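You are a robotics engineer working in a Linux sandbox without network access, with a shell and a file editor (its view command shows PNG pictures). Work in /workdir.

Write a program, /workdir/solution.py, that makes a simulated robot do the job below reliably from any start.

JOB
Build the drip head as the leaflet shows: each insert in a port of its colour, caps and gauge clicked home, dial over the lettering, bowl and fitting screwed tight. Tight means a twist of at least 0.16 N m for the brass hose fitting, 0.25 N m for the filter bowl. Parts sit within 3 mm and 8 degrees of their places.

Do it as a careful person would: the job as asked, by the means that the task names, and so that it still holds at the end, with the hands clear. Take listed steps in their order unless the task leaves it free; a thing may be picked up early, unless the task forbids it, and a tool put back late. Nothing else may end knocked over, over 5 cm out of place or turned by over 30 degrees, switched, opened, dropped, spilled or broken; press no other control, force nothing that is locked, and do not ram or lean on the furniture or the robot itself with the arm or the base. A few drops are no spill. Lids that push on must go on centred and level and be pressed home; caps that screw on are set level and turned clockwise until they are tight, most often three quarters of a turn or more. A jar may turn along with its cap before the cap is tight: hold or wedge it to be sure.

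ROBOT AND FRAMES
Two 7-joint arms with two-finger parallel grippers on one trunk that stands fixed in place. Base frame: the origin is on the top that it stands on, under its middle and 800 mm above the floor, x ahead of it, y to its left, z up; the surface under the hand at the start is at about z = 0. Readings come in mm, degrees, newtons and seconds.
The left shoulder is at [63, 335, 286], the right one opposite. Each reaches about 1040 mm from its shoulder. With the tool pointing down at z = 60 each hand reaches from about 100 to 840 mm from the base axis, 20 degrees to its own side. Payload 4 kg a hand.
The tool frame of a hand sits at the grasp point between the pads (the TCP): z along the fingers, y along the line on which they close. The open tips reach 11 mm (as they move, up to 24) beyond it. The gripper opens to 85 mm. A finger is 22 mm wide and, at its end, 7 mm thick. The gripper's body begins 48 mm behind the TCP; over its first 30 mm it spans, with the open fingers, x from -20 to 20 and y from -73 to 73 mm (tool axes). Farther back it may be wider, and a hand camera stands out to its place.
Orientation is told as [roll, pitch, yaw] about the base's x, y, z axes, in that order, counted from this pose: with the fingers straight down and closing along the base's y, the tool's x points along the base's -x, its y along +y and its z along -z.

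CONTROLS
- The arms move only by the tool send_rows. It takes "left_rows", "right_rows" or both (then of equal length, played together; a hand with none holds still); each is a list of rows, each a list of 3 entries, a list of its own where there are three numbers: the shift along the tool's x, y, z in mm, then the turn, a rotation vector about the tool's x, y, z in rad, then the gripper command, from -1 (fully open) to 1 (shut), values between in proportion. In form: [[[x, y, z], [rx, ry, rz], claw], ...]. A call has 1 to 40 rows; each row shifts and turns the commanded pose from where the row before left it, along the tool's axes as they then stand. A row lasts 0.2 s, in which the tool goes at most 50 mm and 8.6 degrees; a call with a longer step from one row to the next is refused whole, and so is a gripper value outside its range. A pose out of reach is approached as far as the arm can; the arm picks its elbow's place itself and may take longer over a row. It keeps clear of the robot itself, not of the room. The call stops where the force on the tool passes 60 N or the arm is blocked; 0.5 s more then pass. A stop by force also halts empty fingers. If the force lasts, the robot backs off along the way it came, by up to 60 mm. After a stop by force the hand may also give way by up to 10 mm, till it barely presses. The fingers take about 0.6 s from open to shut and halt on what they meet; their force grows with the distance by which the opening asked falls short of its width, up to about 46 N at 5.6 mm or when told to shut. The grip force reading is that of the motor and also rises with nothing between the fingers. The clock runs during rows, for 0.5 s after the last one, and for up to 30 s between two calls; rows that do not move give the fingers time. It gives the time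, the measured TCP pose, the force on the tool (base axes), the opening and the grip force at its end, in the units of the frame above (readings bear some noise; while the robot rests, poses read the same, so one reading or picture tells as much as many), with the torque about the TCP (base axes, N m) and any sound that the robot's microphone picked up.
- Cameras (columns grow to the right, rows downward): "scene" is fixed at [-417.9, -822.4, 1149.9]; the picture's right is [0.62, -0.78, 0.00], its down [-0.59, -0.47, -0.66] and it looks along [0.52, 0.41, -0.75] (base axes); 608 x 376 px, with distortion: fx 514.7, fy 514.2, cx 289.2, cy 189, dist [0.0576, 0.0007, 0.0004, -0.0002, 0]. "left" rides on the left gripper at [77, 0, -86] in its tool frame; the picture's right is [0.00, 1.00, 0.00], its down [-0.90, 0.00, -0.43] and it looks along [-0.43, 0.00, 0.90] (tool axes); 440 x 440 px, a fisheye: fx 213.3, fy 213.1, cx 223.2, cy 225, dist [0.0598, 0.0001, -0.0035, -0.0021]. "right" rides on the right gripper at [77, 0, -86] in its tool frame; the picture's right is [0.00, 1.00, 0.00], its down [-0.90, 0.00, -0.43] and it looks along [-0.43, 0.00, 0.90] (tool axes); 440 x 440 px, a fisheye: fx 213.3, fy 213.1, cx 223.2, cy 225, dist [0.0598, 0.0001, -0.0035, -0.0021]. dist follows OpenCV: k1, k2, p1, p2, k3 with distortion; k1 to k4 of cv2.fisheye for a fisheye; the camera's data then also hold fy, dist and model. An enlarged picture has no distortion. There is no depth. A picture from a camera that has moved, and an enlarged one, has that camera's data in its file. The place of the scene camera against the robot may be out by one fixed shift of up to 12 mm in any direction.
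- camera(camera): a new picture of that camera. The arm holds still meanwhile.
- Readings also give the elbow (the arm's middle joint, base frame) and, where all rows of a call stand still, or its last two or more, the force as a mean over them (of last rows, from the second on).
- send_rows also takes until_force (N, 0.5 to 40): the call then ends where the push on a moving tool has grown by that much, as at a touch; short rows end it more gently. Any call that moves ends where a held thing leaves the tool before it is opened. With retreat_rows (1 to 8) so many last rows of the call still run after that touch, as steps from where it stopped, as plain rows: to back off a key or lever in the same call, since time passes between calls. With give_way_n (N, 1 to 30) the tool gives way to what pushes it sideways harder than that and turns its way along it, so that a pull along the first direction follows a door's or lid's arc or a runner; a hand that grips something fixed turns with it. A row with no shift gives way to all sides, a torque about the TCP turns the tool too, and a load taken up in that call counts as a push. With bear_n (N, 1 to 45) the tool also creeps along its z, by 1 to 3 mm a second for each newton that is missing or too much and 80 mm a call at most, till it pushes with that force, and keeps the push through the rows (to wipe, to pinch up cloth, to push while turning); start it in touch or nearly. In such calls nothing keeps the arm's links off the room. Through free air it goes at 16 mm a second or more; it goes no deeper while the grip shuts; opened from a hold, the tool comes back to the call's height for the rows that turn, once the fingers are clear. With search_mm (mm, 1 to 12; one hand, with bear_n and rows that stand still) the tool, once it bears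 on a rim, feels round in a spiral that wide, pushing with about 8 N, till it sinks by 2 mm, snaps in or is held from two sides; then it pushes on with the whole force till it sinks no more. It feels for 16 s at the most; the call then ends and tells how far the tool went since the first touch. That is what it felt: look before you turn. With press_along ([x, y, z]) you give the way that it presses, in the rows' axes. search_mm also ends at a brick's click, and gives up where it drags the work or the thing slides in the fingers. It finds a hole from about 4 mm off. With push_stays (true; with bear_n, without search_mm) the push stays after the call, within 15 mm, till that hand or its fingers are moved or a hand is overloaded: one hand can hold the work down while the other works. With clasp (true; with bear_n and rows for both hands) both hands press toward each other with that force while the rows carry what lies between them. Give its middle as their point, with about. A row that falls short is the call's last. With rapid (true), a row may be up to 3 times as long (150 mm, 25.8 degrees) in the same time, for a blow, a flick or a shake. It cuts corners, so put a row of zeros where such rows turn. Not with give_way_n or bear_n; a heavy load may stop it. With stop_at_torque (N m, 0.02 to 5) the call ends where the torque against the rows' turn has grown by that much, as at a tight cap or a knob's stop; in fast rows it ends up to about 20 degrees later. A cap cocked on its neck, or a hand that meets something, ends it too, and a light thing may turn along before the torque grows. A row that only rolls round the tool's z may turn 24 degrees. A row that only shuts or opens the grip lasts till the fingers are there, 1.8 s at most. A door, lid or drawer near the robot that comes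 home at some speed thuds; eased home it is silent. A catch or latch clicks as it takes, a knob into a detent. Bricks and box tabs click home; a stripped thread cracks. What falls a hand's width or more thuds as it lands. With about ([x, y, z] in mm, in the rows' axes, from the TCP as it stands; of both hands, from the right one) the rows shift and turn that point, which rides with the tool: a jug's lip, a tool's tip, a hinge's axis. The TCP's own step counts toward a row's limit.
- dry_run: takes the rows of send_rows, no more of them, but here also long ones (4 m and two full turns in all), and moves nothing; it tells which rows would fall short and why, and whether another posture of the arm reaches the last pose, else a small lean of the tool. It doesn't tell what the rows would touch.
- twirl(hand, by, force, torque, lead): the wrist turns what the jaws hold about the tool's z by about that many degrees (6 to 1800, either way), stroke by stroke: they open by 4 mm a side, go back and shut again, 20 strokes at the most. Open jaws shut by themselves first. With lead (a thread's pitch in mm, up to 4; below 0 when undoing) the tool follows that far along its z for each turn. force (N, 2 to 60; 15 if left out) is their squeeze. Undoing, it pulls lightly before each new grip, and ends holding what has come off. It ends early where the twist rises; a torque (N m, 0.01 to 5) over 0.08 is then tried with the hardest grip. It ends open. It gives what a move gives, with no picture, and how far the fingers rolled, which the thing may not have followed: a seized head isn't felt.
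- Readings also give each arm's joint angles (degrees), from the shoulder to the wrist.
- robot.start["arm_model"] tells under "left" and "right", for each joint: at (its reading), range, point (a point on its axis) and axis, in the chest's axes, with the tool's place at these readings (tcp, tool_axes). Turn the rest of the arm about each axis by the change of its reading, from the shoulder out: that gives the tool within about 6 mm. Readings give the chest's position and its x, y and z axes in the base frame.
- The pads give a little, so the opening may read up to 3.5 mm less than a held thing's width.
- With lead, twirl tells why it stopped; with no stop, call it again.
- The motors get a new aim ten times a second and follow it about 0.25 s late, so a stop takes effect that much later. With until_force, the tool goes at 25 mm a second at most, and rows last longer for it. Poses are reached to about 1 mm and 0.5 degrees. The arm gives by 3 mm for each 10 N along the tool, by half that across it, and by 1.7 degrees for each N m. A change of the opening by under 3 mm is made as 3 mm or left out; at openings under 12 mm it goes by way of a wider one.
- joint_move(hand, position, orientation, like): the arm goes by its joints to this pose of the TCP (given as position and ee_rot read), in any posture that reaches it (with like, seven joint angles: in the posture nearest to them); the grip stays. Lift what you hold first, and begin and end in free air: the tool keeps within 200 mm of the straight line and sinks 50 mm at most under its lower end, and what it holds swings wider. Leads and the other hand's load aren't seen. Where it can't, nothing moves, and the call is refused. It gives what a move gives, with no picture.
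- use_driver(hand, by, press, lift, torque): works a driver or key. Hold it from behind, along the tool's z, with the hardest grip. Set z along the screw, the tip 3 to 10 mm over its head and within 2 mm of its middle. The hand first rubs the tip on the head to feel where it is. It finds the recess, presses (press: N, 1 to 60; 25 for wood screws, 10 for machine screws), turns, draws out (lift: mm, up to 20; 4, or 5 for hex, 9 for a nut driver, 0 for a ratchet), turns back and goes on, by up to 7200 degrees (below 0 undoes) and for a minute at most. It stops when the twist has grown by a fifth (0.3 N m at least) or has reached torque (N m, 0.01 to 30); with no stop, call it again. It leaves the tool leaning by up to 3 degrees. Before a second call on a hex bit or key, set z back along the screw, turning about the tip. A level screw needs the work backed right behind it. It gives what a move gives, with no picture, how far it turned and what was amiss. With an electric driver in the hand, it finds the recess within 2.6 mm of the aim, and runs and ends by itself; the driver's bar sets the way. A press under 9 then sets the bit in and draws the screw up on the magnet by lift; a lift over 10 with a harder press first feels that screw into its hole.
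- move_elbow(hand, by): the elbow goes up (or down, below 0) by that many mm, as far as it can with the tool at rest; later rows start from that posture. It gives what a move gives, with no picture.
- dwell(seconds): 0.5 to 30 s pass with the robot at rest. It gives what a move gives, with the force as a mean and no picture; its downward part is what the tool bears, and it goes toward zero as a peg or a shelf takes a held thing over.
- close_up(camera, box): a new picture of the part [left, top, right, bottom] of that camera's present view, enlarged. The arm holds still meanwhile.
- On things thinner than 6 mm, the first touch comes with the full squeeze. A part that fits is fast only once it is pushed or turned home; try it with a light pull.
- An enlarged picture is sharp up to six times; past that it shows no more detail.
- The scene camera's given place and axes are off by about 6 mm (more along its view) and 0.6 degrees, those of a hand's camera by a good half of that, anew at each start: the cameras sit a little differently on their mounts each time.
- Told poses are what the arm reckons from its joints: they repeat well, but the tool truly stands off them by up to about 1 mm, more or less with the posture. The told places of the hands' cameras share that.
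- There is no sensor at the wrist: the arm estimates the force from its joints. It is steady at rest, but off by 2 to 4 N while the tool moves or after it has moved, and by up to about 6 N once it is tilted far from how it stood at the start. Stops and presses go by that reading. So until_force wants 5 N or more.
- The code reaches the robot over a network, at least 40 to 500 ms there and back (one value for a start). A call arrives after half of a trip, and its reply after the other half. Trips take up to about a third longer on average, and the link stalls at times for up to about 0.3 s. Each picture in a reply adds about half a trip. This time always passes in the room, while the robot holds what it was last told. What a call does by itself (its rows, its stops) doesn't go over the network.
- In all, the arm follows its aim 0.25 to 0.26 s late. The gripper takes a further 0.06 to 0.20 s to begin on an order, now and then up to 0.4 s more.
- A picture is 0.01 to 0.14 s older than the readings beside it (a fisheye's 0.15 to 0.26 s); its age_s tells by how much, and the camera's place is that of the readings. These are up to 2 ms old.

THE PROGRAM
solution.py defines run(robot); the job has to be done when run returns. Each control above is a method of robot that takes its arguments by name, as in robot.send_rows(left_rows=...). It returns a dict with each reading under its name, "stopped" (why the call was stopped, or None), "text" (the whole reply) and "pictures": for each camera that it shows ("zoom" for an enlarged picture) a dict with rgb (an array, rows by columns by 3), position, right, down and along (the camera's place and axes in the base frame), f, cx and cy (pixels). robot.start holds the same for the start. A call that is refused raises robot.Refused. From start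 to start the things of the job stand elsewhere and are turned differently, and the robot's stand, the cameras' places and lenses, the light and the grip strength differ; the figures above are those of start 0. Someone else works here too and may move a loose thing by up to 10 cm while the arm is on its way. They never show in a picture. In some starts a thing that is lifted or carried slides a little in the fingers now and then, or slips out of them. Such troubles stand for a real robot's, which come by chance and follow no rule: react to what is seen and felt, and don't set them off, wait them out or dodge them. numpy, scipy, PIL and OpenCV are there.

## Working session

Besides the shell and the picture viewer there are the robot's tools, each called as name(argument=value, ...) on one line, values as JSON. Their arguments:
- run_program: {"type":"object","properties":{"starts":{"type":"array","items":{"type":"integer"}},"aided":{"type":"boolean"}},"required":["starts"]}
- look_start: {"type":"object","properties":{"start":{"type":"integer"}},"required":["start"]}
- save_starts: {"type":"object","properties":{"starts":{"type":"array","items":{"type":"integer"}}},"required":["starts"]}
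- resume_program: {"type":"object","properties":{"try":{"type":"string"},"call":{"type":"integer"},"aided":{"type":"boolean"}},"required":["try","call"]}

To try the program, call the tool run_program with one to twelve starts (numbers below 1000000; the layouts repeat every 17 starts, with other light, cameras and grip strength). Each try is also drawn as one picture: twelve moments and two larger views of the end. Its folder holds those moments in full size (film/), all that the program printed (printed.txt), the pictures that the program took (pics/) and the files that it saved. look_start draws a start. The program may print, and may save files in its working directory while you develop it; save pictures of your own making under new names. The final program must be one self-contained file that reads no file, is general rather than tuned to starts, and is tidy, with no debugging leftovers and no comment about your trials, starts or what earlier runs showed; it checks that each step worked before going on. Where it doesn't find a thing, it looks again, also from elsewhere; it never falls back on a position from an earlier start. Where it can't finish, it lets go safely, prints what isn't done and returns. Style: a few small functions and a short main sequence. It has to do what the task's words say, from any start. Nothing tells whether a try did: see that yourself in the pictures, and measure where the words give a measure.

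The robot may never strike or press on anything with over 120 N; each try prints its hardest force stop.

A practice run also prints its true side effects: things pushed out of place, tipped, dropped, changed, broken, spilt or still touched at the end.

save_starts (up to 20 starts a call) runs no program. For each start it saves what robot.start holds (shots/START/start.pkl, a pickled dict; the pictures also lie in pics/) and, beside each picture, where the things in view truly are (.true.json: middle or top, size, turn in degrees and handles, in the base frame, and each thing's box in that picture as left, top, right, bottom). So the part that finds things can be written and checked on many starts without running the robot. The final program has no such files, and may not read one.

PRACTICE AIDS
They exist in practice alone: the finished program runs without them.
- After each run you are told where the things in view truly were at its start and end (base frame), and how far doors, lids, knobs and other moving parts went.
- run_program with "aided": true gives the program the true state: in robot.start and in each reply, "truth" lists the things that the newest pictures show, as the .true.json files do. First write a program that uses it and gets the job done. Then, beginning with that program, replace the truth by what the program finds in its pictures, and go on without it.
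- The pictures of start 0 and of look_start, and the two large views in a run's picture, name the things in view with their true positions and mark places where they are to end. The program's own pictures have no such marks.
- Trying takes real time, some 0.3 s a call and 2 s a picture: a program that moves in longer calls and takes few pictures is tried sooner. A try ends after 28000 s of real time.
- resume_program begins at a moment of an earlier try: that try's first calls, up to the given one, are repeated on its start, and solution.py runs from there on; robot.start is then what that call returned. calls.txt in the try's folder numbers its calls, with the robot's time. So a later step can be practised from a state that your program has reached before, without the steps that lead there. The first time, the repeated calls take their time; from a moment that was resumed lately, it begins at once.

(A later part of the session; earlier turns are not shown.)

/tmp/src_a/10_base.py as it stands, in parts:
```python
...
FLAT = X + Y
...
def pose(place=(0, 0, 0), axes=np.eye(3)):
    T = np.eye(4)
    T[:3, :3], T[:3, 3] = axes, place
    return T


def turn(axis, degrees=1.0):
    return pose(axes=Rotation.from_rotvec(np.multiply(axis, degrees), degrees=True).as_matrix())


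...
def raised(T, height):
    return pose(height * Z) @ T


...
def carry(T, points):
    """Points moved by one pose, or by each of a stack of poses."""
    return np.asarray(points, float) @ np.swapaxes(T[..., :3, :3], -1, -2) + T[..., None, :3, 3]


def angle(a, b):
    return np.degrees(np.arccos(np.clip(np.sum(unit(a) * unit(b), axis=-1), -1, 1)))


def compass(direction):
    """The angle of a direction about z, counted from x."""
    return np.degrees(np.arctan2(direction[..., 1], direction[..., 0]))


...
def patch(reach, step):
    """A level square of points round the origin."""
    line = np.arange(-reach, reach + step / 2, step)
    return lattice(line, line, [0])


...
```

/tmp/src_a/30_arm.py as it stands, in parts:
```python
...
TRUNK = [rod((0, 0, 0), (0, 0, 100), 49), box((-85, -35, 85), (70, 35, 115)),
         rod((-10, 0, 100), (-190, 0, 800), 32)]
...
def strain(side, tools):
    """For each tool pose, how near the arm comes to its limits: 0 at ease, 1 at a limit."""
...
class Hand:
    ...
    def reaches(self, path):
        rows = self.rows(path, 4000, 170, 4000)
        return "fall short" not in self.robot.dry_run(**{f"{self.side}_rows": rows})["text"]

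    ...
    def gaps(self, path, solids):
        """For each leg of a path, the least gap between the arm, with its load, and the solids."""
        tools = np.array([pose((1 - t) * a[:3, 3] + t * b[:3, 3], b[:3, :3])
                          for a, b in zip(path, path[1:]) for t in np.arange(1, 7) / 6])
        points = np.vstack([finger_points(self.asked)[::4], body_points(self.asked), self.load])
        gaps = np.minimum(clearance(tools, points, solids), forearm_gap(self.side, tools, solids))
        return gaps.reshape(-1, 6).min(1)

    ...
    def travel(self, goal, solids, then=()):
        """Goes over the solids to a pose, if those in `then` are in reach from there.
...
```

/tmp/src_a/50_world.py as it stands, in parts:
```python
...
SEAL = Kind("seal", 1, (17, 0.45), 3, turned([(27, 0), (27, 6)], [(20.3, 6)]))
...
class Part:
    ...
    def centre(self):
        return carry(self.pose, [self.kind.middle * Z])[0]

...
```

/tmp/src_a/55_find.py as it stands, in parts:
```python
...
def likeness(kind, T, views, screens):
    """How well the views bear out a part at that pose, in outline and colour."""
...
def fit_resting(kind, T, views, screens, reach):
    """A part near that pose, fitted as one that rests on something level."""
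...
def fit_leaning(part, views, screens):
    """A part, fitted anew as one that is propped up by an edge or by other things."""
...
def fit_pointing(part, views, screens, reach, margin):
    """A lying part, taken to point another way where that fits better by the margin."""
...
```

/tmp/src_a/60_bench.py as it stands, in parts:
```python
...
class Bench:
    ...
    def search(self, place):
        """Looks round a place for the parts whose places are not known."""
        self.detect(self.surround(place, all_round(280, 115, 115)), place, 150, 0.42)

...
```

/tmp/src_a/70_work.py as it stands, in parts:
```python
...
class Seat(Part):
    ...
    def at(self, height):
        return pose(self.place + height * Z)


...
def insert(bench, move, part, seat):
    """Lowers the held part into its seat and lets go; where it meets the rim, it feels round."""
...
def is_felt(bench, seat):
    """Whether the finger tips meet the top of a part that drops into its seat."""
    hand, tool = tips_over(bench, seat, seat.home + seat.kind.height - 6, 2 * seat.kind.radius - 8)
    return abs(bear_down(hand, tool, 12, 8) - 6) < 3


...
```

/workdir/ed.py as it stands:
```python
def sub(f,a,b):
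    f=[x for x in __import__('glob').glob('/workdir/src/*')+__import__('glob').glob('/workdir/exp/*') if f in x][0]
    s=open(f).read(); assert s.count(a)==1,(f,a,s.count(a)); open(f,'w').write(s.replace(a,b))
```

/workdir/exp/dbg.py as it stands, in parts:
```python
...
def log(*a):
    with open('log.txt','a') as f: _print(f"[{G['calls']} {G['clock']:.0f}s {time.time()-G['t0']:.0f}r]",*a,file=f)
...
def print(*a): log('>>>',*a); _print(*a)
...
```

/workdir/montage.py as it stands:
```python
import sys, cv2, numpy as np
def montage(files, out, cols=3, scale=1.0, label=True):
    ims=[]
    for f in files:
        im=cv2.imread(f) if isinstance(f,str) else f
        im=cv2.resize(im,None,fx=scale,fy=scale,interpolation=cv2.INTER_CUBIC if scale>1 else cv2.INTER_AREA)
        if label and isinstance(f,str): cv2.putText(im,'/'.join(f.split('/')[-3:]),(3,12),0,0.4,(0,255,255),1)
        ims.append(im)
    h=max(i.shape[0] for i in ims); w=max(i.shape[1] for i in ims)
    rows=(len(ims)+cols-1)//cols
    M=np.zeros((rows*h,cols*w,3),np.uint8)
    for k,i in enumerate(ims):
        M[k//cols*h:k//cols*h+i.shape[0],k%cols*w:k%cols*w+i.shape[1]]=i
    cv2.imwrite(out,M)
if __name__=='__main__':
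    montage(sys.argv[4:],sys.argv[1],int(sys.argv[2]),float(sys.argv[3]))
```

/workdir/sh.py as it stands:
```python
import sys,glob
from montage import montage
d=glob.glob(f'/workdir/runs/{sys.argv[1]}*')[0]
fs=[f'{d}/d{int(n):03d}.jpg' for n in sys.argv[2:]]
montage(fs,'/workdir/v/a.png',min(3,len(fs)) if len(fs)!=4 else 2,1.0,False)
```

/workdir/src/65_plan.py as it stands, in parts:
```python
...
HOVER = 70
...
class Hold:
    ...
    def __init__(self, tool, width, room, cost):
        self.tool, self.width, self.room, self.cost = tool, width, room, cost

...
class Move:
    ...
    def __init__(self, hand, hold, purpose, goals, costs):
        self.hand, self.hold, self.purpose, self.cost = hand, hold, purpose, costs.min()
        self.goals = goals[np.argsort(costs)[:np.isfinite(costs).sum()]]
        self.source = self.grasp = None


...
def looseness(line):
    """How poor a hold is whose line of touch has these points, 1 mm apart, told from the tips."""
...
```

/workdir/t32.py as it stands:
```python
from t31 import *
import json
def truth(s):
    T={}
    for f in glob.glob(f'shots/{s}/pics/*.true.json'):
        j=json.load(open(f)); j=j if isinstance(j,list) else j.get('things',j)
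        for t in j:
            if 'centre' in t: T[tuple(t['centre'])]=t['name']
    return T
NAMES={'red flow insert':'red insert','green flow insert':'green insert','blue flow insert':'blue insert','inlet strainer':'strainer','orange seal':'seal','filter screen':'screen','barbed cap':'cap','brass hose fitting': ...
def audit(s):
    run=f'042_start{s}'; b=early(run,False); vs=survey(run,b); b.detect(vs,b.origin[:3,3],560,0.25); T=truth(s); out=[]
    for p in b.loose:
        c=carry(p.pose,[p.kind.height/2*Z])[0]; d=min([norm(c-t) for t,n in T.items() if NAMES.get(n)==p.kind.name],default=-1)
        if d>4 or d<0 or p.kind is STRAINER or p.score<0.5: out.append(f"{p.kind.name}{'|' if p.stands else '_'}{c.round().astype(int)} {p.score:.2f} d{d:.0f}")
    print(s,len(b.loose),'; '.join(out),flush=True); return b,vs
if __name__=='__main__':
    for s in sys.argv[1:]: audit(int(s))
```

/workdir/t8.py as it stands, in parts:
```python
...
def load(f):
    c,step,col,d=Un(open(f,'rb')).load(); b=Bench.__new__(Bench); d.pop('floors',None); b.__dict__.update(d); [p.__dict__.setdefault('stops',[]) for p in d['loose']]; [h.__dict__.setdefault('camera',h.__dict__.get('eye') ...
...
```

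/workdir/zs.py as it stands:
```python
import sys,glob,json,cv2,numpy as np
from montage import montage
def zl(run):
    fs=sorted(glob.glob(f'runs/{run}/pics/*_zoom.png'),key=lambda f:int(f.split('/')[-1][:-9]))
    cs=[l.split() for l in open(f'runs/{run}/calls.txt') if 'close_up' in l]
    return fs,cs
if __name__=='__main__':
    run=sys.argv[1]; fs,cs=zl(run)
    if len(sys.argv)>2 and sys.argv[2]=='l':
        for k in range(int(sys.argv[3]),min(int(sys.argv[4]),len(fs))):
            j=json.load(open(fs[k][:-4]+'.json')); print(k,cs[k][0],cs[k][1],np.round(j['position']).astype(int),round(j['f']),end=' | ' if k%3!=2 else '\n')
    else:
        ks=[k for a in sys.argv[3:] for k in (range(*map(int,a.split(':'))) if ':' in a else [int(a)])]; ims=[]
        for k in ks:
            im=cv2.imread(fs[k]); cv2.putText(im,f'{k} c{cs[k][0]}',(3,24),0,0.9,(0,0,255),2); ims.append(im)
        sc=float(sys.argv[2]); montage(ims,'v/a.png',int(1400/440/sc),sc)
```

```bash
cd /workdir; for r in runs/048_*; do echo $r $(tail -1 $r/log.txt) lay $(grep -ac "\] lay " $r/log.txt) stand $(grep -ac "\] stand " $r/log.txt) moved $(grep -ac MOVED $r/log.txt) bring $(grep -ac "  bring" $r/log.txt) noway $(grep -ac noway $r/log.txt); done; grep -a -n "DONE\|Trying\|MOVED" runs/048_start51/log.txt | cut -c1-150
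```

```text
runs/048_start51 [1417 2937s 4257r] end lay 5 stand 6 moved 4 bring 1 noway 6
runs/048_start52 [1507 2915s 4303r] end lay 9 stand 7 moved 7 bring 1 noway 0
runs/048_start53 [965 2136s 3184r] end lay 4 stand 8 moved 2 bring 0 noway 0
runs/048_start54 [1144 2336s 3552r] end lay 6 stand 4 moved 2 bring 1 noway 0
runs/048_start57 [1229 2603s 3771r] end lay 7 stand 6 moved 13 bring 2 noway 0
runs/048_start58 [976 2395s 3496r] end lay 5 stand 7 moved 2 bring 0 noway 0
runs/048_start61 [1030 2415s 3555r] end lay 4 stand 9 moved 6 bring 0 noway 0
runs/048_start67 [883 2145s 3277r] end lay 6 stand 6 moved 3 bring 0 noway 0
58:[270 560s 947r] DONE 1 seal
67:[287 599s 992r] DONE 2 strainer
79:[318 670s 1067r]     MOVED brass hose fitting [ 2. -1. 19.] dry_run []
87:[338 715s 1123r]     MOVED brass hose fitting [-1. -1. 18.] dry_run []
103:[367 862s 1505r]     MOVED brass hose fitting [ 1.  0. -6.] send_rows [[300.4, -13.0, 155.5], [0.3, -0.5, -24.6], [325.0, 265.8, 606.0], [302.9, -
105:[368 866s 1509r] DONE 3 fitting
115:[386 906s 1563r] DONE 4 screen
132:[420 1028s 1988r]     MOVED brass hose fitting [3. 0. 0.] twirl [[301.3, -82.9, 113.4], [0.1, -0.1, -29.8], [333.8, 190.9, 573.1], [302.9, -288.8,
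135:[422 1063s 1999r] DONE 5 bowl
144:[441 1104s 2034r] >>> Trying again: the fingers did not close on the green insert.
162:[500 1262s 2184r] DONE 6 green insert
171:[517 1301s 2232r] DONE 7 red insert
180:[532 1334s 2273r] DONE 8 blue insert
189:[549 1376s 2325r] DONE 9 blue insert
199:[569 1425s 2380r] DONE 10 green insert
211:[587 1469s 2433r] DONE 11 red insert
226:[622 1549s 2529r] DONE 12 cap
231:[630 1566s 2542r] >>> Trying again: the fingers did not close on the cap.
273:[731 1830s 2836r] DONE 13 cap
290:[760 1893s 2910r] DONE 14 cap
314:[825 2017s 3056r] DONE 15 cap
335:[881 2147s 3215r] DONE 16 cap
349:[1197 2445s 3680r] >>> Trying again: neither hand gets at the cap.
382:[1362 2812s 4124r] DONE 17 cap
402:[1414 2926s 4247r] DONE 18 gauge
```

```bash
cd /workdir && sed -n '136,171p' runs/048_start51/log.txt | sed -E 's/ [0-9]+s [0-9]+r\]/]/; s/  +/ /g; s/side \[[^]]*\] //' | cut -c1-150; sed -n '200,226p' runs/048_start51/log.txt | grep -av "elbow\|grip" | sed -E 's/ [0-9]+s [0-9]+r\]/]/; s/  +/ /g; s/side \[[^]]*\] //' | cut -c1-150
```

```text
[423] elbow left swivel -39 sunk 53 wrist z 494 -> -11 sunk 4 tool moved 0.4 None
[429] elbow right swivel -37 sunk 61 wrist z 331 -> -11 sunk 6 tool moved 0.8 None
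[429] green insert [ 378.9 -539. 7.9] seat right cost 3.8 (#0, dry 0) t38uy106 > t30dy-180 w14 r7
[430] inspect False n1 0.71 moved 4.4 err [-0.1 -0.6 0.9] tilt 90 #38
[433] green insert [ 378.9 -540.6 7.9] seat right cost 3.8 (#0, dry 0) t48uy84 > t20dy-180 w14 r7
[434] inspect True n2 0.77 moved 0.8 err [-0. -1.3 0.9] tilt 90 #39
[438] feel False went 44.7/45 F [-0.6 0. 0.3]
[439] grip 28>8 read 8.0 force 0.0
[441] >>> Trying again: the fingers did not close on the green insert.
[442] elbow right swivel -29 sunk 38 wrist z 285 -> -11 sunk 5 tool moved 0.4 None
[454] elbow left swivel -41 sunk 39 wrist z 610 -> -13 sunk 4 tool moved 0.2 None
[458] refit True [80. 74. 74. 77. 80. 74. 74. 77.] by [0.9 0.7] at [ 300.7 -159.2] yaw -0.33 #40
[473] refit True [87. 87. 85. 88. 87. 87. 85. 88.] by [-0.9 -0.3] at [ 273.9 -306.9] yaw -0.43 #41
[473] seated False 4 [26. 29.] err [ 83.9 217.1 49. ] tilt 0 #42
[479] found green insert [ 331. -613.7 7. ] _ 0.84 err [ 2. 0.3 -0. ] tilt 90
[482] green insert [ 331. -613.7 7. ] seat right cost 6.3 (#0, dry 0) t60uy71 > t30dy-90 w14 r7
[483] inspect True n1 0.83 moved 1.8 err [ 0.5 -0.3 -0.1] tilt 90 #45
[487] feel False went 43.5/45 F [-0.5 -0.4 2.3]
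[488] grip 28>8 read 13.6 force 23.0
[490] elbow right swivel -31 sunk 42 wrist z 232 -> -8 sunk 3 tool moved 0.4 None
[490] outlet [ 338. -589.5 73.4] [ 0. 30.]
[493] elbow right swivel 32 sunk 46 wrist z 393 -> 11 sunk 6 tool moved 0.3 None
[494] held 0.69 slid [-0.2 0.4 0.3] rot [-0.3 -0.4 0. ] op 13.6 err [ 0.2 -0.5 0.1] tilt 179 #46
[494] refit True [81. 80.] by [-0.3 -0.1] at [ 273.6 -306.9] yaw -0.44 #47
[497] feel False went 16.8/17 F [-1. -0.6 2.4]
[500] seated True 1 [66.] err [-0.4 0.1 0. ] tilt 180 #48
[500] DONE 6 green insert
[502] red insert [ 214.1 -480.6 27. ] seat right cost 3.4 (#0, dry 0) t30uy30 > t30uy90 w14 r7
[503] inspect True n1 0.76 moved 2.0 err [-0.9 -1. -0. ] tilt 0 #49
[507] feel False went 44.6/45 F [ 0.2 -0.7 2.7]
[508] grip 28>8 read 13.9 force 23.0
[512] held 0.73 slid [-5.6 0.1 3.5] rot [-0. -7.9 -0. ] op 13.9 err [ 0.2 2. -6. ] tilt 0 #50
[512] refit True [84. 84.] by [-0.3 0.1] at [ 273.7 -256.8] yaw -0.49 #51
[514] feel True went 11.7/17 F [ 0.5 -2.1 -0.3]
[517] seated True 1 [35.] err [ 54.7 -71.8 43. ] tilt 90 #52
[517] DONE 7 red insert
[573] red insert [ 249.7 -428.1 27. ] seat right cost 3.0 (#0, dry 0) t10uy-60 > t10uy74 w14 r7
[574] inspect True n1 0.88 moved 0.3 err [ 0.8 -0.8 -0. ] tilt 0 #65
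[576] feel False went 45.8/45 F [ 0.8 -0.4 2.8]
[582] held 0.71 slid [0.1 0.1 2.8] rot [-0.1 0. -0. ] op 13.6 err [ 0. 0.6 -2.3] tilt 0 #66
[582] refit True [86. 86.] by [0.3 0.5] at [ 324.5 -207.4] yaw 0.02 #67
[584] feel False went 17.3/17 F [-0.3 -0.8 1.1]
[587] seated True 1 [81.] err [-0.5 -0.4 0.1] tilt 0 #68
[587] DONE 11 red insert
[595] cap [ 206.1 -243.7 29.5] seat left cost 2.2 (#0, dry 0) t10uy0 > t10uy90 w28 r7
[596] inspect True n1 0.69 moved 1.2 err [ 0.6 0.3 -0.6] tilt 0 #69
[599] feel False went 44.7/45 F [-2.1 2.2 -1.8]
[604] held 0.63 slid [-0.4 -0. 1.2] rot [-0. -0.5 -0. ] op 28.1 err [ 0.5 0.9 -0.5] tilt 0 #70
[604] refit True [72. 72.] by [-1.1 1. ] at [ 273.4 -306.4] yaw -0.36 #71
[607] feel False went 31.9/36 F [-0.3 3.4 4.2]
[610] seated True 1 [66.] err [ 0.4 0.6 -0.5] tilt 0 #72
[613] refit True [78. 78.] by [0.2 0.4] at [ 273.7 -306. ] yaw -0.46 #73
[613] over cap left t0y90 dry 0
[621] ! snap None
[622] press leftt0y89 84.1:-1 83.9:5 83.8:11 83.6:17 82.6:23 [-2.9 8.7 23.1] err [ 0.7 1. -0.5] tilt 0
[622] DONE 12 cap
```

```bash
cd /workdir && python3 sh.py 048_start51 49 50 52 42; python3 - <<'E'
import glob,re,collections
one=collections.defaultdict(list)
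for f in glob.glob('/workdir/runs/04[1-8]*/log.txt')+glob.glob('/workdir/runs/03[6-9]*/log.txt'):
    kind=None
    for l in open(f,errors='ignore'):
        m=re.search(r'\] ([a-z ]+) \[.*\] (seat|lay|stand) ',l)
        if m: kind=m.group(1).split()[-1]
        m=re.search(r'seated (True|False) (\d) \[([^\]]+)\]\s+err \[([^\]]+)\]',l)
        if m:
            sc=max(map(float,m.group(3).split())); e=max(abs(float(x)) for x in m.group(4).split())
            one[kind,m.group(2),e<7].append(int(sc))
for k,v in sorted(one.items()): v.sort(); print(k,len(v),v[:7] if k[2] else v[::-1][:12], v[len(v)//2])
E
```

```text
('bowl', '1', True) 2 [75, 81] 81
('bowl', '4', False) 1 [6] 6
('cap', '1', True) 193 [30, 33, 48, 53, 54, 55, 56] 66
('cap', '3', False) 1 [6] 6
('cap', '4', False) 105 [46, 46, 45, 44, 44, 44, 43, 42, 42, 41, 41, 40] 7
('cap', '4', True) 4 [65, 70, 75, 76] 75
('fitting', '1', True) 33 [46, 60, 63, 63, 64, 65, 65] 67
('fitting', '4', False) 6 [11, 9, 9, 7, 7, 6] 9
('insert', '1', False) 4 [35, 27, 27, 9] 27
('insert', '1', True) 188 [52, 54, 57, 58, 59, 59, 60] 72
('insert', '3', False) 1 [30] 30
('insert', '4', False) 39 [58, 55, 52, 51, 49, 46, 45, 43, 43, 42, 40, 39] 35
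('screen', '1', False) 1 [25] 25
('screen', '1', True) 32 [67, 76, 78, 78, 78, 79, 80] 81
('screen', '4', False) 18 [8, 8, 7, 7, 7, 6, 6, 6, 5, 3, 2, -1] 5
('strainer', '1', True) 33 [57, 58, 66, 67, 73, 73, 74] 83
('strainer', '4', False) 1 [74] 74
```

View /workdir/v/a.png

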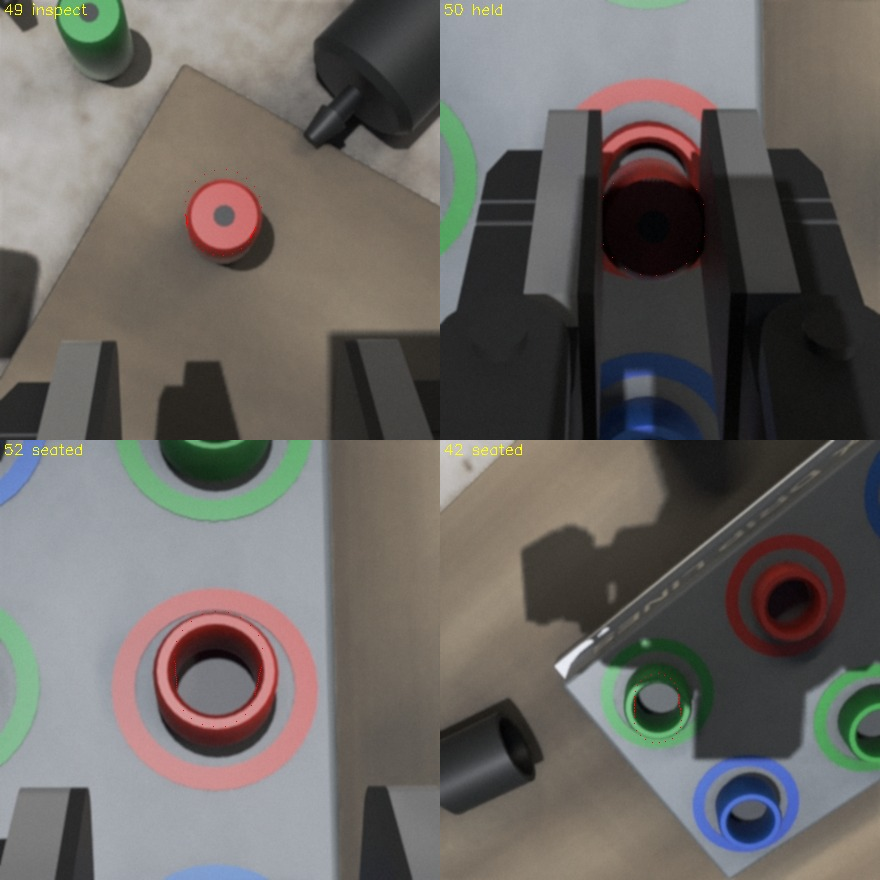

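```bash
cd /workdir && python3 - <<'E'
import glob,re,collections
for f in sorted(glob.glob('/workdir/runs/04[1-8]*/log.txt')+glob.glob('/workdir/runs/03[6-9]*/log.txt')):
    kind=None; out=[]
    for l in open(f,errors='ignore'):
        m=re.search(r'\] ([a-z ]+) \[.*\] (seat|lay|stand) ',l)
        if m: kind=m.group(1).split()[-1]
        m=re.search(r'seated (True|False) (\d) \[([^\]]+)\]\s+err \[([^\]]+)\].*#(\d+)',l)
        if m:
            sc=max(map(float,m.group(3).split())); e=max(abs(float(x)) for x in m.group(4).split())
            if kind=='cap' and (e>7 and sc>25 or e<7 and sc<50): out.append(f"{m.group(2)}v {sc:.0f} e{e:.0f} #{m.group(5)}")
    if out: print(f.split('/')[-2],len(out),out[:5])
E
for s in 52 57 54; do grep -a -B12 "not to be seen in its" runs/048_start$s/log.txt | grep -av "elbow\|refit\|outlet" | sed -E 's/ [0-9]+s [0-9]+r\]/]/; s/  +/ /g; s/side \[[^]]*\] //' | cut -c1-130 | tail -9; echo; done
```

```text
038_start12 9 ['4v 40 e50 #94', '4v 46 e50 #101', '4v 43 e50 #108', '4v 45 e50 #115', '4v 46 e50 #122']
038_start15 1 ['1v 30 e2 #88']
038_start16 9 ['4v 39 e50 #130', '4v 41 e51 #139', '4v 40 e51 #146', '4v 42 e50 #153', '4v 41 e50 #160']
048_start57 1 ['1v 48 e1 #136']
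[534] held 0.47 slid [ 0.1 -0. 0. ] rot [-0. 0.2 -0. ] op 13.5 err [ 0.5 -4.9 1.4] tilt 16 #58
[537] feel True went 2.8/17 F [0.1 0.9 2.1]
[539] MOVED green flow insert [ 0. -3. 0.] close_up []
[539] held 0.51 slid [ 5.6 0.1 -4.3] rot [-0. 8.2 0. ] op 13.5 err [ 2.1 -8.3 6.4] tilt 16 #60
[543] feel True went 2.6/17 F [-0.6 -0.9 -2.6]
[545] held 0.45 slid [-0.5 -0.1 13.2] rot [ 0.1 -0.7 0. ] op 13.5 err [ 2. -9.7 -12.3] tilt 25 #62
[549] feel False went 17.3/17 F [-1.3 0.2 1.2]
[552] seated False 1 [11. 27.] err [ 9.6 -24.9 7. ] tilt 90 #64
[552] >>> Trying again: the green insert is not to be seen in its seat.

[665] held 0.66 slid [-0. 0. 0.] rot [ 0. -0. -0.] op 14.0 err [-2.3 -0.5 -1.4] tilt 124 #79
[669] feel True went 7.3/17 F [-1.2 -0.7 3.8]
[671] held 0.66 slid [-0. -0. 0.] rot [ 0. -0.1 -0. ] op 14.0 err [-2. -0.7 -1.4] tilt 124 #81
[674] feel True went 7.1/17 F [-1.1 -0.7 2.2]
[676] MOVED red flow insert [ 3. -3. 0.] close_up []
[676] held 0.67 slid [-0.1 0. 0.2] rot [ 0. -0.1 -0. ] op 14.0 err [-2.8 -0.2 -1.7] tilt 124 #83
[679] feel True went 10.7/17 F [ 1.4 -1. 2.5]
[682] seated False 1 [0. 9.] err [-28.7 4.1 0. ] tilt 180 #85
[682] >>> Trying again: the red insert is not to be seen in its seat.

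[118] found strainer [124.9 23.8 14. ] | 0.61 err [-0.1 -0.2 0. ] tilt 0
[118] ['green', 'red', 'blue', 'blue', 'green', 'red']
[118] SAVED 0
[121] seal [296.6 143.6 24. ] seat left cost 1.8 (#0, dry 0) t0y0 > t0y45 w26 r19
[122] inspect True n1 0.87 moved 1.5 err [-0.1 -0.7 -0.1] tilt 0 #3
[126] feel False went 45.7/45 F [-0.3 0.2 1.2]
[127] grip 64>20 read 26.4 force 22.6
[136] seated False 1 [0.] z46.5 a35 err [ 2. 6.5 -15. ] tilt 22 #5
[136] >>> Trying again: the seal is not to be seen in its seat.
```

```bash
cd /workdir && for a in "52 5[12][0-9]" "57 6[3-6][0-9]"; do set -- $a; grep -a "^\[$2 " runs/048_start$1/log.txt | grep -av "elbow\|refit\|outlet\|MOVED" | sed -E 's/ [0-9]+s [0-9]+r\]/]/; s/  +/ /g; s/side \[[^]]*\] //' | cut -c1-130 | tail -13; echo; done; grep -a "seated.*#94" runs/038_start12/log.txt | cut -c1-150
```

```text
[510] feel False went 46.3/45 F [-0.8 -2. -1.8]
[511] grip 28>8 read 14.1 force 30.3
[516] held 0.46 slid [ 5.1 -0.1 -2.4] rot [ 0. 7.1 -0. ] op 14.1 err [ 1.2 -2.2 4.2] tilt 1 #52
[520] feel True went 0.6/17 F [-0.3 -0.8 -1.4]
[522] held 0.37 slid [1. 0.4 1. ] rot [-0.2 7.7 -0. ] op 13.5 err [ 0.9 -4. 3.6] tilt 8 #54
[526] feel True went 1.8/17 F [-0.2 -0.3 1.5]
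[528] held 0.32 slid [-0.2 0.1 1.3] rot [-0. -0.4 0. ] op 13.5 err [ 0.5 -4.7 1.7] tilt 16 #56

[637] feel True went 6.8/17 F [-0.6 -0.9 1.8]
[639] held 0.72 slid [-0.3 0.3 -0.4] rot [-0.2 -0.4 -0. ] op 14.0 err [-3.1 -0.2 -1.6] tilt 145 #69
[641] feel True went 6.1/17 F [-1.4 -0.8 0.6]
[643] held 0.78 slid [ 0. -0. -1.6] rot [ 0.1 0.1 -0. ] op 14.0 err [-2.5 -0.9 -0.8] tilt 138 #71
[645] feel True went 8.2/17 F [-2.2 -0.7 1.6]
[647] held 0.72 slid [ 0.2 -0.1 -1. ] rot [ 0.1 0.3 -0. ] op 14.0 err [-2.2 -0.9 -1.9] tilt 130 #73
[651] feel True went 6.7/17 F [-1.4 -1.3 2.5]
[653] held 0.69 slid [ 0. -0.1 -0.3] rot [ 0.1 0.1 -0. ] op 14.0 err [-2.7 -0.3 -1.7] tilt 127 #75
[657] feel True went 8.2/17 F [-1.1 -0.1 2.6]
[659] held 0.67 slid [ 0. -0. -0.8] rot [ 0. 0.1 -0. ] op 14.0 err [-2.7 -0.3 -1.1] tilt 126 #77
[663] feel True went 8.9/17 F [-0.2 -1.1 1.3]
[665] held 0.66 slid [-0. 0. 0.] rot [ 0. -0. -0.] op 14.0 err [-2.3 -0.5 -1.4] tilt 124 #79
[669] feel True went 7.3/17 F [-1.2 -0.7 3.8]

[731 1477s 2513r]   seated True 4 [40.] err [48.7 49.9  0.1] tilt 0 #94
```

```bash
cd /workdir && grep -a "^\[6[0-3][0-9] " runs/048_start57/log.txt | grep -av "elbow\|refit\|outlet\|MOVED" | sed -E 's/ [0-9]+s [0-9]+r\]/]/; s/  +/ /g; s/side \[[^]]*\] //' | cut -c1-130 | tail -12;  grep -a "^\[50[0-9] " runs/048_start52/log.txt | tail -2 | cut -c1-150; python3 sh.py 048_start52 52 56; cp v/a.png v/b.png; python3 sh.py 048_start57 65 67; cp v/a.png v/c.png; python3 sh.py 038_start12 94 101; python3 -c "
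import cv2,numpy as np
a=[cv2.imread(f'v/{n}.png') for n in 'bca']; w=max(x.shape[1] for x in a); cv2.imwrite('v/a.png',np.vstack([np.pad(x,((0,0),(0,w-x.shape[1]),(0,0))) for x in a]))"
```

```text
[602] seated True 4 [38.] err [ 80.2 176.1 36. ] tilt 0 #60
[605] over red insert right t0y15 dry 0
[611] press rightt0y15 80.3:2 75.0:2 70.7:3 [-0.4 0.8 2.8] err [ 80.3 176.2 36. ] tilt 0
[623] found red insert [ 101.2 -563.2 4.7] _ 0.88 err [ 0.2 -0.2 -2.3] tilt 90
[626] red insert [ 101.2 -563.2 4.7] seat right cost 3.5 (#0, dry 0) t33uy-123 > t30dy180 w14 r7
[627] inspect True n1 0.74 moved 1.0 err [ 0.5 0.6 -2.3] tilt 90 #66
[630] feel False went 44.9/45 F [-1.8 -1.3 1.5]
[631] grip 28>8 read 14.0 force 26.0
[635] held 0.76 slid [-0.5 0.5 -0.4] rot [-0.4 -0.7 -0. ] op 14.0 err [-2.2 -0. -0.8] tilt 152 #67
[637] feel True went 6.8/17 F [-0.6 -0.9 1.8]
[639] held 0.72 slid [-0.3 0.3 -0.4] rot [-0.2 -0.4 -0. ] op 14.0 err [-3.1 -0.2 -1.6] tilt 145 #69
[505 1144s 1974r] green insert [ 168.5 -461.6   14. ] seat right cost 3.9 (#0, dry 0) t30uy-105 > t30uy105 w14 r7
[506 1144s 1975r]   inspect True n1 0.86 moved 0.9 err [-0.4 -0.5 -0. ] tilt 0 #51
```

View /workdir/v/a.png

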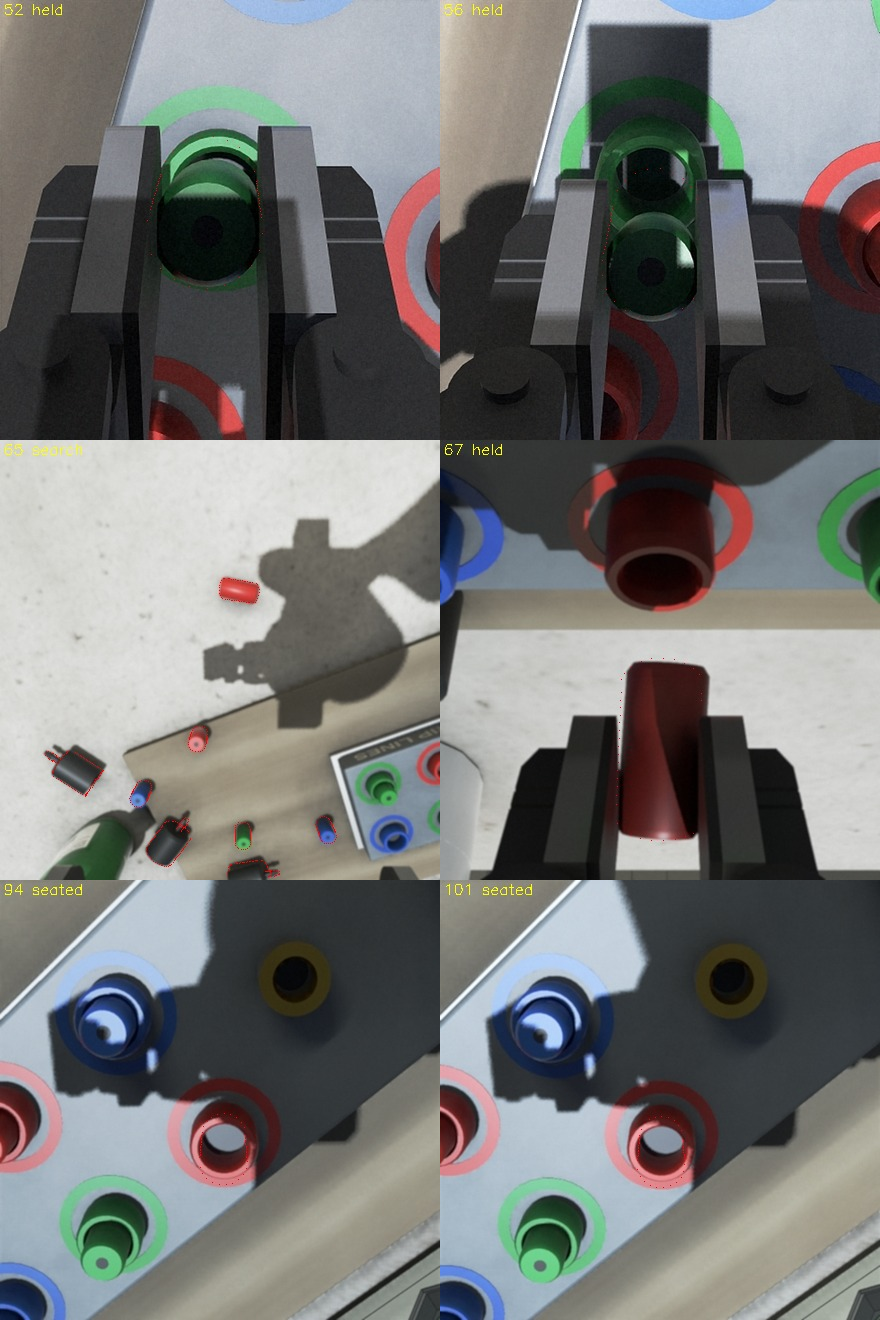

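```bash
cd /workdir && f() { grep -a -B$3 "$2" runs/048_start$1/log.txt | grep -av "elbow\|refit\|outlet\|MOVED" | sed -E 's/ [0-9]+s [0-9]+r\]/]/; s/  +/ /g' | cut -c1-${4:-140}; echo; }; f 51 "did not close on the cap" 4; f 52 "did not close on the cap" 5; f 53 "did not close" 5; f 58 "not where it was" 3; f 52 "cannot bring" 6 230; grep -ah "  bring" runs/048*/log.txt | cut -c1-200; grep -a "noway" runs/048_start51/log.txt | cut -c1-200
```

```text
[625] cap [ 103.8 -426.6 13.9] seat left cost 6.4 (#0, dry 0) t51uy16 > t40dy-135 w28 r7
[626] inspect True n1 0.65 moved 2.8 err [-0.1 0.4 0. ] tilt 90 #74
[628] short: clock: 1563.0 left_position: [128.7, -405.1, 41.5] left_ee_rot: [-22.5, 47.6, 6.5] left_force: [0.7, 2.1, -3.2] left_moment: [-
[628] feel False went 28.8/45 side [-0.6 -0. 0.6] F [ 0.7 2.1 -3.2]
[630] >>> Trying again: the fingers did not close on the cap.

[1173] cap [ 144. -409.9 13.8] lay left cost 16.1 (#0, dry 0) t30uy52 > t30uy135 w47.0 r7
[1174] inspect True n1 0.69 moved 2.7 err [-0.4 0.2 -0.1] tilt 90 #123
[1178] short: clock: 2219.8 left_position: [159.0, -401.2, 38.3] left_ee_rot: [-0.3, 29.8, 52.3] left_force: [-0.3, -0.8, 1.0] left_moment: 
[1178] feel False went 34.8/45 side [ 0.5 -0.6 0.1] F [-0.3 -0.8 1. ]
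[1180] >>> Trying again: the fingers did not close on the cap.

[393] held 0.31 slid [-0.5 0. 1.8] rot [ 0.2 0.3 -0.2] op 52.9 #33
[397] feel True went 31.1/38 side [-0.1 0. 0. ] F [-2.5 -1.3 2.3]
[401] bowl [119.8 -42.8 37. ] seat right cost 0.7 (#0, dry 0) t0y165 > t0y-119 w53.2 r7
[402] inspect True n1 0.77 moved 0.4 #34
[406] feel True went 23.7/45 side [-0.9 -0.1 -0. ] F [-1. -0.1 1.9]
[408] >>> Trying again: the fingers did not close on the bowl.

[660] cap [ 380.4 -247.2 27. ] lay right cost 10.6 (#0, dry 0) t0y-26 > t0y75 w28 r7
[672] inspect ? n3 0.29 moved 31.4 err [ 17.6 -11.2 -11. ] tilt 90 #82 #83
[672] >>> Trying again: the cap is not where it was seen.

[890] bring [] of 43 dry 192 right hand would fall short: row 2, 3, 4, 5, 6, 7, 8, 9 (row 2: the arm would meet the robot's body; short by 35.0 mm and 0.0 degrees; another posture of the arm reaches the last pose)
[890] >>> Trying again: the right arm cannot bring the cap where it has to go.

[695 1756s 2748r]   bring [1] of 2 dry 4 right hand would fall short: row 2, 3, 4, 5, 6, 7, 8, 9, 10, 11, 12, 13, 14 (row 2: joint 6 at its end (1 is at the shoulder); short by 88.0 mm and 0.0 degrees
[890 1586s 2683r]   bring [] of 43 dry 192 right hand would fall short: row 2, 3, 4, 5, 6, 7, 8, 9 (row 2: the arm would meet the robot's body; short by 35.0 mm and 0.0 degrees; another posture of the
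[923 1889s 2971r]   bring [] of 8 dry 1 right hand would fall short: row 8, 9, 10, 11, 12, 13, 14 (row 8: joint 6, 7 at its end (1 is at the shoulder); short by 13.0 mm and 6.0 degrees; another postur
[574 1299s 2245r]   bring [] of 16 dry 0 
[840 1815s 2831r]   bring [] of 13 dry 0 
[964 2265s 3417r]   noway 24 16 seat right t51uy31 right hand would fall short: row 13, 14 (row 13: the arm would meet the robot's body; short by 18.0 mm and 0.0 degrees; no clear p
[1004 2265s 3458r]   noway 21 40 seat right t51dy-149 left hand would fall short: row 13, 14 (row 13: the arm would meet the robot's body; short by 39.0 mm and 0.0 degrees; no clear po
[1029 2265s 3488r]   noway 25 25 seat right t51dy-149 right hand would fall short: row 13, 14 (row 13: the arm would meet the robot's body; short by 18.0 mm and 0.0 degrees; no clear p
[1085 2265s 3542r]   noway 31 56 stand left t40dy-157 right hand would fall short: row 14 (row 14: the arm would meet the robot's body; short by 46.0 mm and 0.0 degrees; no clear postu
[1126 2265s 3583r]   noway 35 41 stand left t40dy-157 right hand would fall short: row 13, 14 (row 13: the arm would meet the robot's body; short by 18.0 mm and 0.0 degrees; no clear p
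[1182 2265s 3637r]   noway 31 56 stand left t40dy-157 right hand would fall short: row 14 (row 14: the arm would meet the robot's body; short by 46.0 mm and 0.0 degrees; no clear postu
```

```bash
cd /workdir && sed -n '349,382p' runs/048_start51/log.txt | grep -av "elbow\|refit\|MOVED\|feel\|grip" | sed -E 's/ [0-9]+s [0-9]+r\]/]/; s/  +/ /g' | cut -c1-170; grep -a -B9 "cannot bring" runs/048_start52/log.txt | head -6 | cut -c1-150; grep -a -B6 "bring \[\] of" runs/048_start5[47]/log.txt -h | grep -a "cost\|bring" | cut -c1-130; grep -a -A2 "bring \[\] of" runs/048_start5[47]/log.txt -h | grep -a Trying | cut -c1-130
```

```text
[1197] >>> Trying again: neither hand gets at the cap.
[1227] seated False 4 [8. 8.] err [ 1.1 49.4 0.6] tilt 0 #113
[1227] STILL MISSING cap near [ 101.9 -426.8 13.9] [([108.0, -423.0, 14.0], 90)]
[1292] found gauge [363.1 67.8 62. ] | 0.73 
[1292] found cap [ 103.7 -427.2 14. ] _ 0.46 err [ 2.1 -1.5 0. ] tilt 90
[1297] cap [ 103.7 -427.2 14. ] lay right cost 27.2 (#0, dry 1) t30dy113 > t30dy-165 w47.0 r7
[1309] inspect False n3 0.73 moved 2.7 err [ 0.4 -1. -0.2] tilt 90 #114 #115
[1311] cap [ 102. -426.9 13.8] lay right cost 27.0 (#0, dry 0) t30dy114 > t30dy-165 w47.0 r7
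[1312] inspect True n4 0.76 moved 0.5 err [ 0.4 -0.8 -0.2] tilt 90 #116
[1323] held 0.68 slid [-0.8 0.1 0.5] rot [-0.1 -1.2 0.2] op 47.3 err [1.3 0.5 0. ] tilt 91 #117
[1331] outlet [ 244.5 -390.9 87.9] [ 0. 30.]
[1336] cap [ 279.6 -459. 27. ] seat left cost 5.6 (#0, dry 1) t52uy98 > t40dy-105 w28 r7
[1337] inspect True n1 0.61 moved 3.1 err [ 0.1 -0.4 -0. ] tilt 90 #118
[1346] held 0.58 slid [ 0.1 -0.1 -0.1] rot [-0. 0.4 0.1] op 28.1 err [-0.3 0. 0.7] tilt 1 #119
[1353] seated True 1 [66.] err [-0.7 -0.1 -0.4] tilt 0 #121
[1356] over cap left t0y-105 dry 0
[1361] ! snap None
[1362] press leftt0y-105 84.0:-3 83.7:4 83.5:11 82.5:18 [-4.9 7.2 17.9] err [-0.3 -0.4 -0.4] tilt 0
[1362] DONE 17 cap
[807 1564s 2557r]     elbow right swivel 28 sunk 35 wrist z 365 -> 28 sunk 35 tool moved 0.1 None
[817 1567s 2571r]     elbow right swivel 28 sunk 35 wrist z 365 -> 28 sunk 35 tool moved 0.0 None
[829 1570s 2589r]     elbow right swivel 28 sunk 35 wrist z 365 -> 28 sunk 35 tool moved 0.0 None
[839 1574s 2606r]     elbow right swivel 28 sunk 35 wrist z 365 -> 28 sunk 35 tool moved 0.0 None
[847 1576s 2619r]     elbow right swivel 28 sunk 35 wrist z 365 -> 28 sunk 35 tool moved 0.0 None
[856 1579s 2631r]     elbow right swivel 28 sunk 35 wrist z 365 -> 28 sunk 35 tool moved 0.0 None
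[913 1876s 2957r] cap [ 121.8 -459.8   14. ] seat right cost 5.3 (#0, dry 0) t50uy33 > t40dy-105 w28 r7
[923 1889s 2971r]   bring [] of 8 dry 1 right hand would fall short: row 8, 9, 10, 11, 12, 13, 14 (row 8: joint 6, 7 at its end (1
[566 1287s 2234r] red insert [ 112.7 -686.5   14. ] seat right cost 1.9 (#0, dry 0) t10uy-180 > t10uy-90 w14 r7
[574 1299s 2245r]   bring [] of 16 dry 0 
[831 1802s 2818r] cap [ 184.4 -749.8   14. ] stand right cost 8.7 (#0, dry 0) t29dy32 > t60uy-120 w28 r7
[840 1815s 2831r]   bring [] of 13 dry 0 
[923 1889s 2971r] >>> Trying again: the right arm was stopped: stopped in row 10 (right hand): the held thing left the tool; the c
[574 1299s 2245r] >>> Trying again: the right arm was stopped: stopped in row 9 (right hand): the held thing left the tool; the co
[840 1815s 2831r] >>> Trying again: the right arm was stopped: stopped in row 8 (right hand): the held thing left the tool; the co
```

```bash
cd /workdir && cat > /tmp/p.py <<'E'
import sys; sys.path.insert(0,'/workdir')
from ed import sub
sub('55_','''        leaning = fit_leaning(seen, views, screens)
        if leaning.score > seen.score + 0.08 and (kind is SEAL or not leaning.stands):
            return fit_pointing(leaning, views, screens, reach, margin)
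    return seen
''','''        leaning = fit_leaning(seen, views, screens)
        if kind is SEAL or not leaning.stands:
            spin = turn(Z, compass(leaning.pose[:3, 2]) - compass(seen.pose[:3, 2]))
            level = pose(leaning.centre * FLAT) @ spin @ pose(-seen.centre * FLAT) @ seen.pose
            seen = max(seen, fit_resting(kind, level, views, screens, 4), key=lambda p: p.score)
            seen = leaning if leaning.score > seen.score + 0.08 else seen
            seen = fit_pointing(seen, views, screens, reach, margin)
    return seen
''')
sub('30_','''FULL_OPENING = 85.0
''','''FULL_OPENING = 85.0
SIGHT = np.array([-0.61, 0, 0.79])  # from the hand's camera to a held part, in the tool's axes
''')
sub('65_','''            cost = looseness(carry(inv(tool), line) - tip * Z) + extra
''','''            end_on = abs(tool[:3, :3] @ SIGHT @ part.pose[:3, 2]) > 0.97
            cost = looseness(carry(inv(tool), line) - tip * Z) + extra + 2 * end_on
''')
sub('70_','tool[2, 3] < min(4, clear / 3):','tool[2, 3] + seat.release < seat.rest + 4:')
sub('70_','''        super().__init__(kind, self.at(self.rest))
''','''        self.drops_in = self.rest == self.home
        super().__init__(kind, self.at(self.rest))
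''')
sub('70_','''    return any(likeness(seat.kind, T, views, screens) > 0.35 for T in tries)
''','''    least = 0.55 if seat.drops_in and len(views) == 1 else 0.35
    return any(likeness(seat.kind, T, views, screens) > least for T in tries)
''')
sub('70_','(seat.rest > seat.home or is_felt(bench, seat))','(not seat.drops_in or is_felt(bench, seat))')
sub('70_','''            if bench.travel(hand, tool @ pose(-HOVER * Z), [tool, raised(tool, 60)]):
''','''            then = [tool, raised(tool, 60)]
            if bench.travel(hand, tool @ pose(-HOVER * Z), then) and hand.reaches(then):
''')
sub('30_','''        least, rise = min(self.gaps([tool, tool], solids).min(), 4) - 1, max(290 - tool[2, 3], 0)
        shifts = patch(120, 30)
        asides = np.array([pose(shift) @ tool for shift in shifts])
        costs = norm(shifts, axis=1) * (1 + 2 * strain(self.side, asides) ** 4)
        for aside in asides[np.argsort(costs)]:
            path = [tool, aside, raised(aside, rise / 2), raised(aside, rise)]
            if self.gaps(path, solids).min() > least:
                return aside
        return tool
''','''        def keeps_off(aside, group, room):
            path = [tool, tool, aside, raised(aside, rise / 2), raised(aside, rise)]
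            now, *later = self.gaps(path, group)
            return min(later) > min(now, room) - 1

        rise, shifts = max(290 - tool[2, 3], 0), patch(120, 30)
        asides = np.array([pose(shift) @ tool for shift in shifts])
        costs = norm(shifts, axis=1) * (1 + 2 * strain(self.side, asides) ** 4)
        for room, aside in itertools.product((30, 4), asides[np.argsort(costs)]):
            if keeps_off(aside, TRUNK, room) and keeps_off(aside, solids, 4):
                return aside
        return tool
''')
E
python3 /tmp/p.py; awk 'length>100' src/*.py; grep -a MOVED runs/048*/log.txt | grep -a "send_rows\|twirl" | grep -av "fitting \[ *[-0-9]\. *-\?[0-9]\. *-[4-7]\.\]" | sed -E 's/.*start([0-9]+).log.txt:/\1/; s/ [0-9]+s [0-9]+r\]/]/; s/  +/ /g' | cut -c1-75; cat rp.py | head -30; ls t3*.py t4*.py; head -c 900 t40.py
```

```text
51[420] MOVED brass hose fitting [3. 0. 0.] twirl [[301.3, -82.9, 113.4], [
57[406] MOVED filter bowl [ 6. 16. 0.] send_rows [[142.5, -134.4, 87.9], [0
57[540] MOVED filter bowl [ 1. 0. -6.] send_rows [[299.3, -283.6, 185.8], [
61[308] MOVED brass hose fitting [ -2. -13. 0.] send_rows [[261.7, 676.3, 3
61[370] MOVED brass hose fitting [-12. 1. -16.] send_rows [[272.3, 1.3, 83.
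from zv import *
from zs import zl
np.set_printoptions(suppress=True,precision=1,linewidth=200)
SY=[145,245,-55,145,145,45,-55,345,45,345,-55,295,45,145,195,45,-55]
class R: pass
def bench_of(s):
    r=R(); r.start=pickle.load(open(f'shots/{s}/start.pkl','rb')); return Bench(r)
def pic(run,k):
    f=zl(run)[0][k][:-4]; p=json.load(open(f+'.json')); p['rgb']=cv2.imread(f+'.png')[:,:,::-1].copy(); return p
def vw(run,k,h,opening=85):
    p=pic(run,k); h.pose=camera_pose(p)@inv(h.camera); h.reply=dict(h.reply); h.reply[h.side+'_opening']=opening; return View(p,h)
def early(run,verbose=True):
    s=int(run.split('start')[1]); b=bench_of(s); L,Rr=b.hands; true=np.array([298.5,SY[s%17]-304.5,0])
    vs=[vw(run,k,Rr) for k in range(6)]; M=find_manifold(vs); b.lay_out(M)
    out=[f'{s} first {(M[:3,3]-true)[:2]} {rotvec(M)[2]:.1f}']
    fits=[]
    for h,ks in ((Rr,range(10,16)),(L,range(16,22))):
        T=fit_mount(h,[vw(run,k,h) for k in ks],M); fits.append(T)
        out.append(f'{h.side} {(T[:3,3]-true)[:2]} {rotvec(T)[2]:.2f} mount {h.mount[:3,3]} {rotvec(h.mount).round(2)}')
    if verbose: print(' | '.join(out),flush=True)
    b.lay_out(fits[0]); return b
def survey(run,b):
    ys=b.origin[1,3]+np.arange(-450,451,100); n=(ys<=0).sum()*2
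    return [vw(run,22+k,b.hands[int(k<n)]) for k in range(20)]
if __name__=='__main__':
    for s in sys.argv[1:]: early(f'042_start{s}')
t3.py
t30.py
t31.py
t32.py
t33.py
t34.py
t35.py
t36.py
t37.py
t38.py
t39.py
t4.py
t40.py
t41.py
t42.py
t46.py
from t32 import *
class Pk(pickle.Pickler):
    def persistent_id(s,o): return ('k',o.name) if isinstance(o,Kind) else ('r',0) if isinstance(o,R) else ('c',o.__name__) if isinstance(o,type) and o.__name__ in ('Bench','Hand','Part','Seat') else None
for n in ('Bench','Hand','Part','Seat'): G[n].__module__='__main__'
for s in map(int,sys.argv[1:]):
    run=f'042_start{s}'; b=early(run,False); h=b.hands[1]
    b.sprayer=find_sprayer([vw(run,k,h) for k in range(6,10)],carry(b.origin @ BOARD[0], [(0, -BOARD[1][1] - 70, 0)])[0] * FLAT); b.lay_out(b.origin)
    vs=survey(run,b); b.detect(vs,b.origin[:3,3],560,0.25)
    Pk(open(f'exp/b{s}.pkl','wb')).dump((0,0,None,b.__dict__)); T=truth(s); out=[]
    for p in b.loose:
        c=carry(p.pose,[p.kind.height/2*Z])[0]; d=min([norm(c-t) for t,n in T.items() if NAMES.get(n)==p.kind.name],default=-1)
        if d>4 or p.kind is STRAINER or p.score<0.5
```

```bash
cd /workdir && tail -c 330 t40.py; (timeout 570 python3 t40.py 34 33 > /tmp/o1.txt 2>&1 &  timeout 570 python3 t40.py 38 31 > /tmp/o2.txt 2>&1; wait); cat /tmp/o1.txt /tmp/o2.txt | cut -c1-400; cat > t47.py <<'E'
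from t8 import *
for s in sys.argv[1:]:
    b=load(f'exp/b{s}.pkl'); print(s,[(p.kind.name,p.centre.round(),round(angle(p.pose[:3,2],Z)),round(float(p.score),2)) for p in b.loose if 3<angle(p.pose[:3,2],Z)<87 or 93<angle(p.pose[:3,2],Z) or p.centre[2]<12])
E
python3 t47.py 34 33 38 31
```

```text
    c=carry(p.pose,[p.kind.height/2*Z])[0]; d=min([norm(c-t) for t,n in T.items() if NAMES.get(n)==p.kind.name],default=-1)
        if d>4 or p.kind is STRAINER or p.score<0.5: out.append(f"{p.kind.name}{'|' if p.stands else '_'}{c.round().astype(int)} {p.score:.2f} d{d:.0f}")
    print(s,len(b.loose),'; '.join(out),flush=True)
34 18 strainer|[244  94  27] 0.76 d1
33 18 strainer|[248  26  14] 0.50 d3
38 18 strainer|[137  24  14] 0.50 d0
31 18 strainer|[297 139  27] 0.86 d1
34 [('green insert', array([ 379., -539.,    7.]), 90, 0.83)]
33 [('gauge', array([ 129., -130.,   10.]), 91, 0.67)]
38 [('gauge', array([298., 202.,  10.]), 90, 0.56)]
31 []
```

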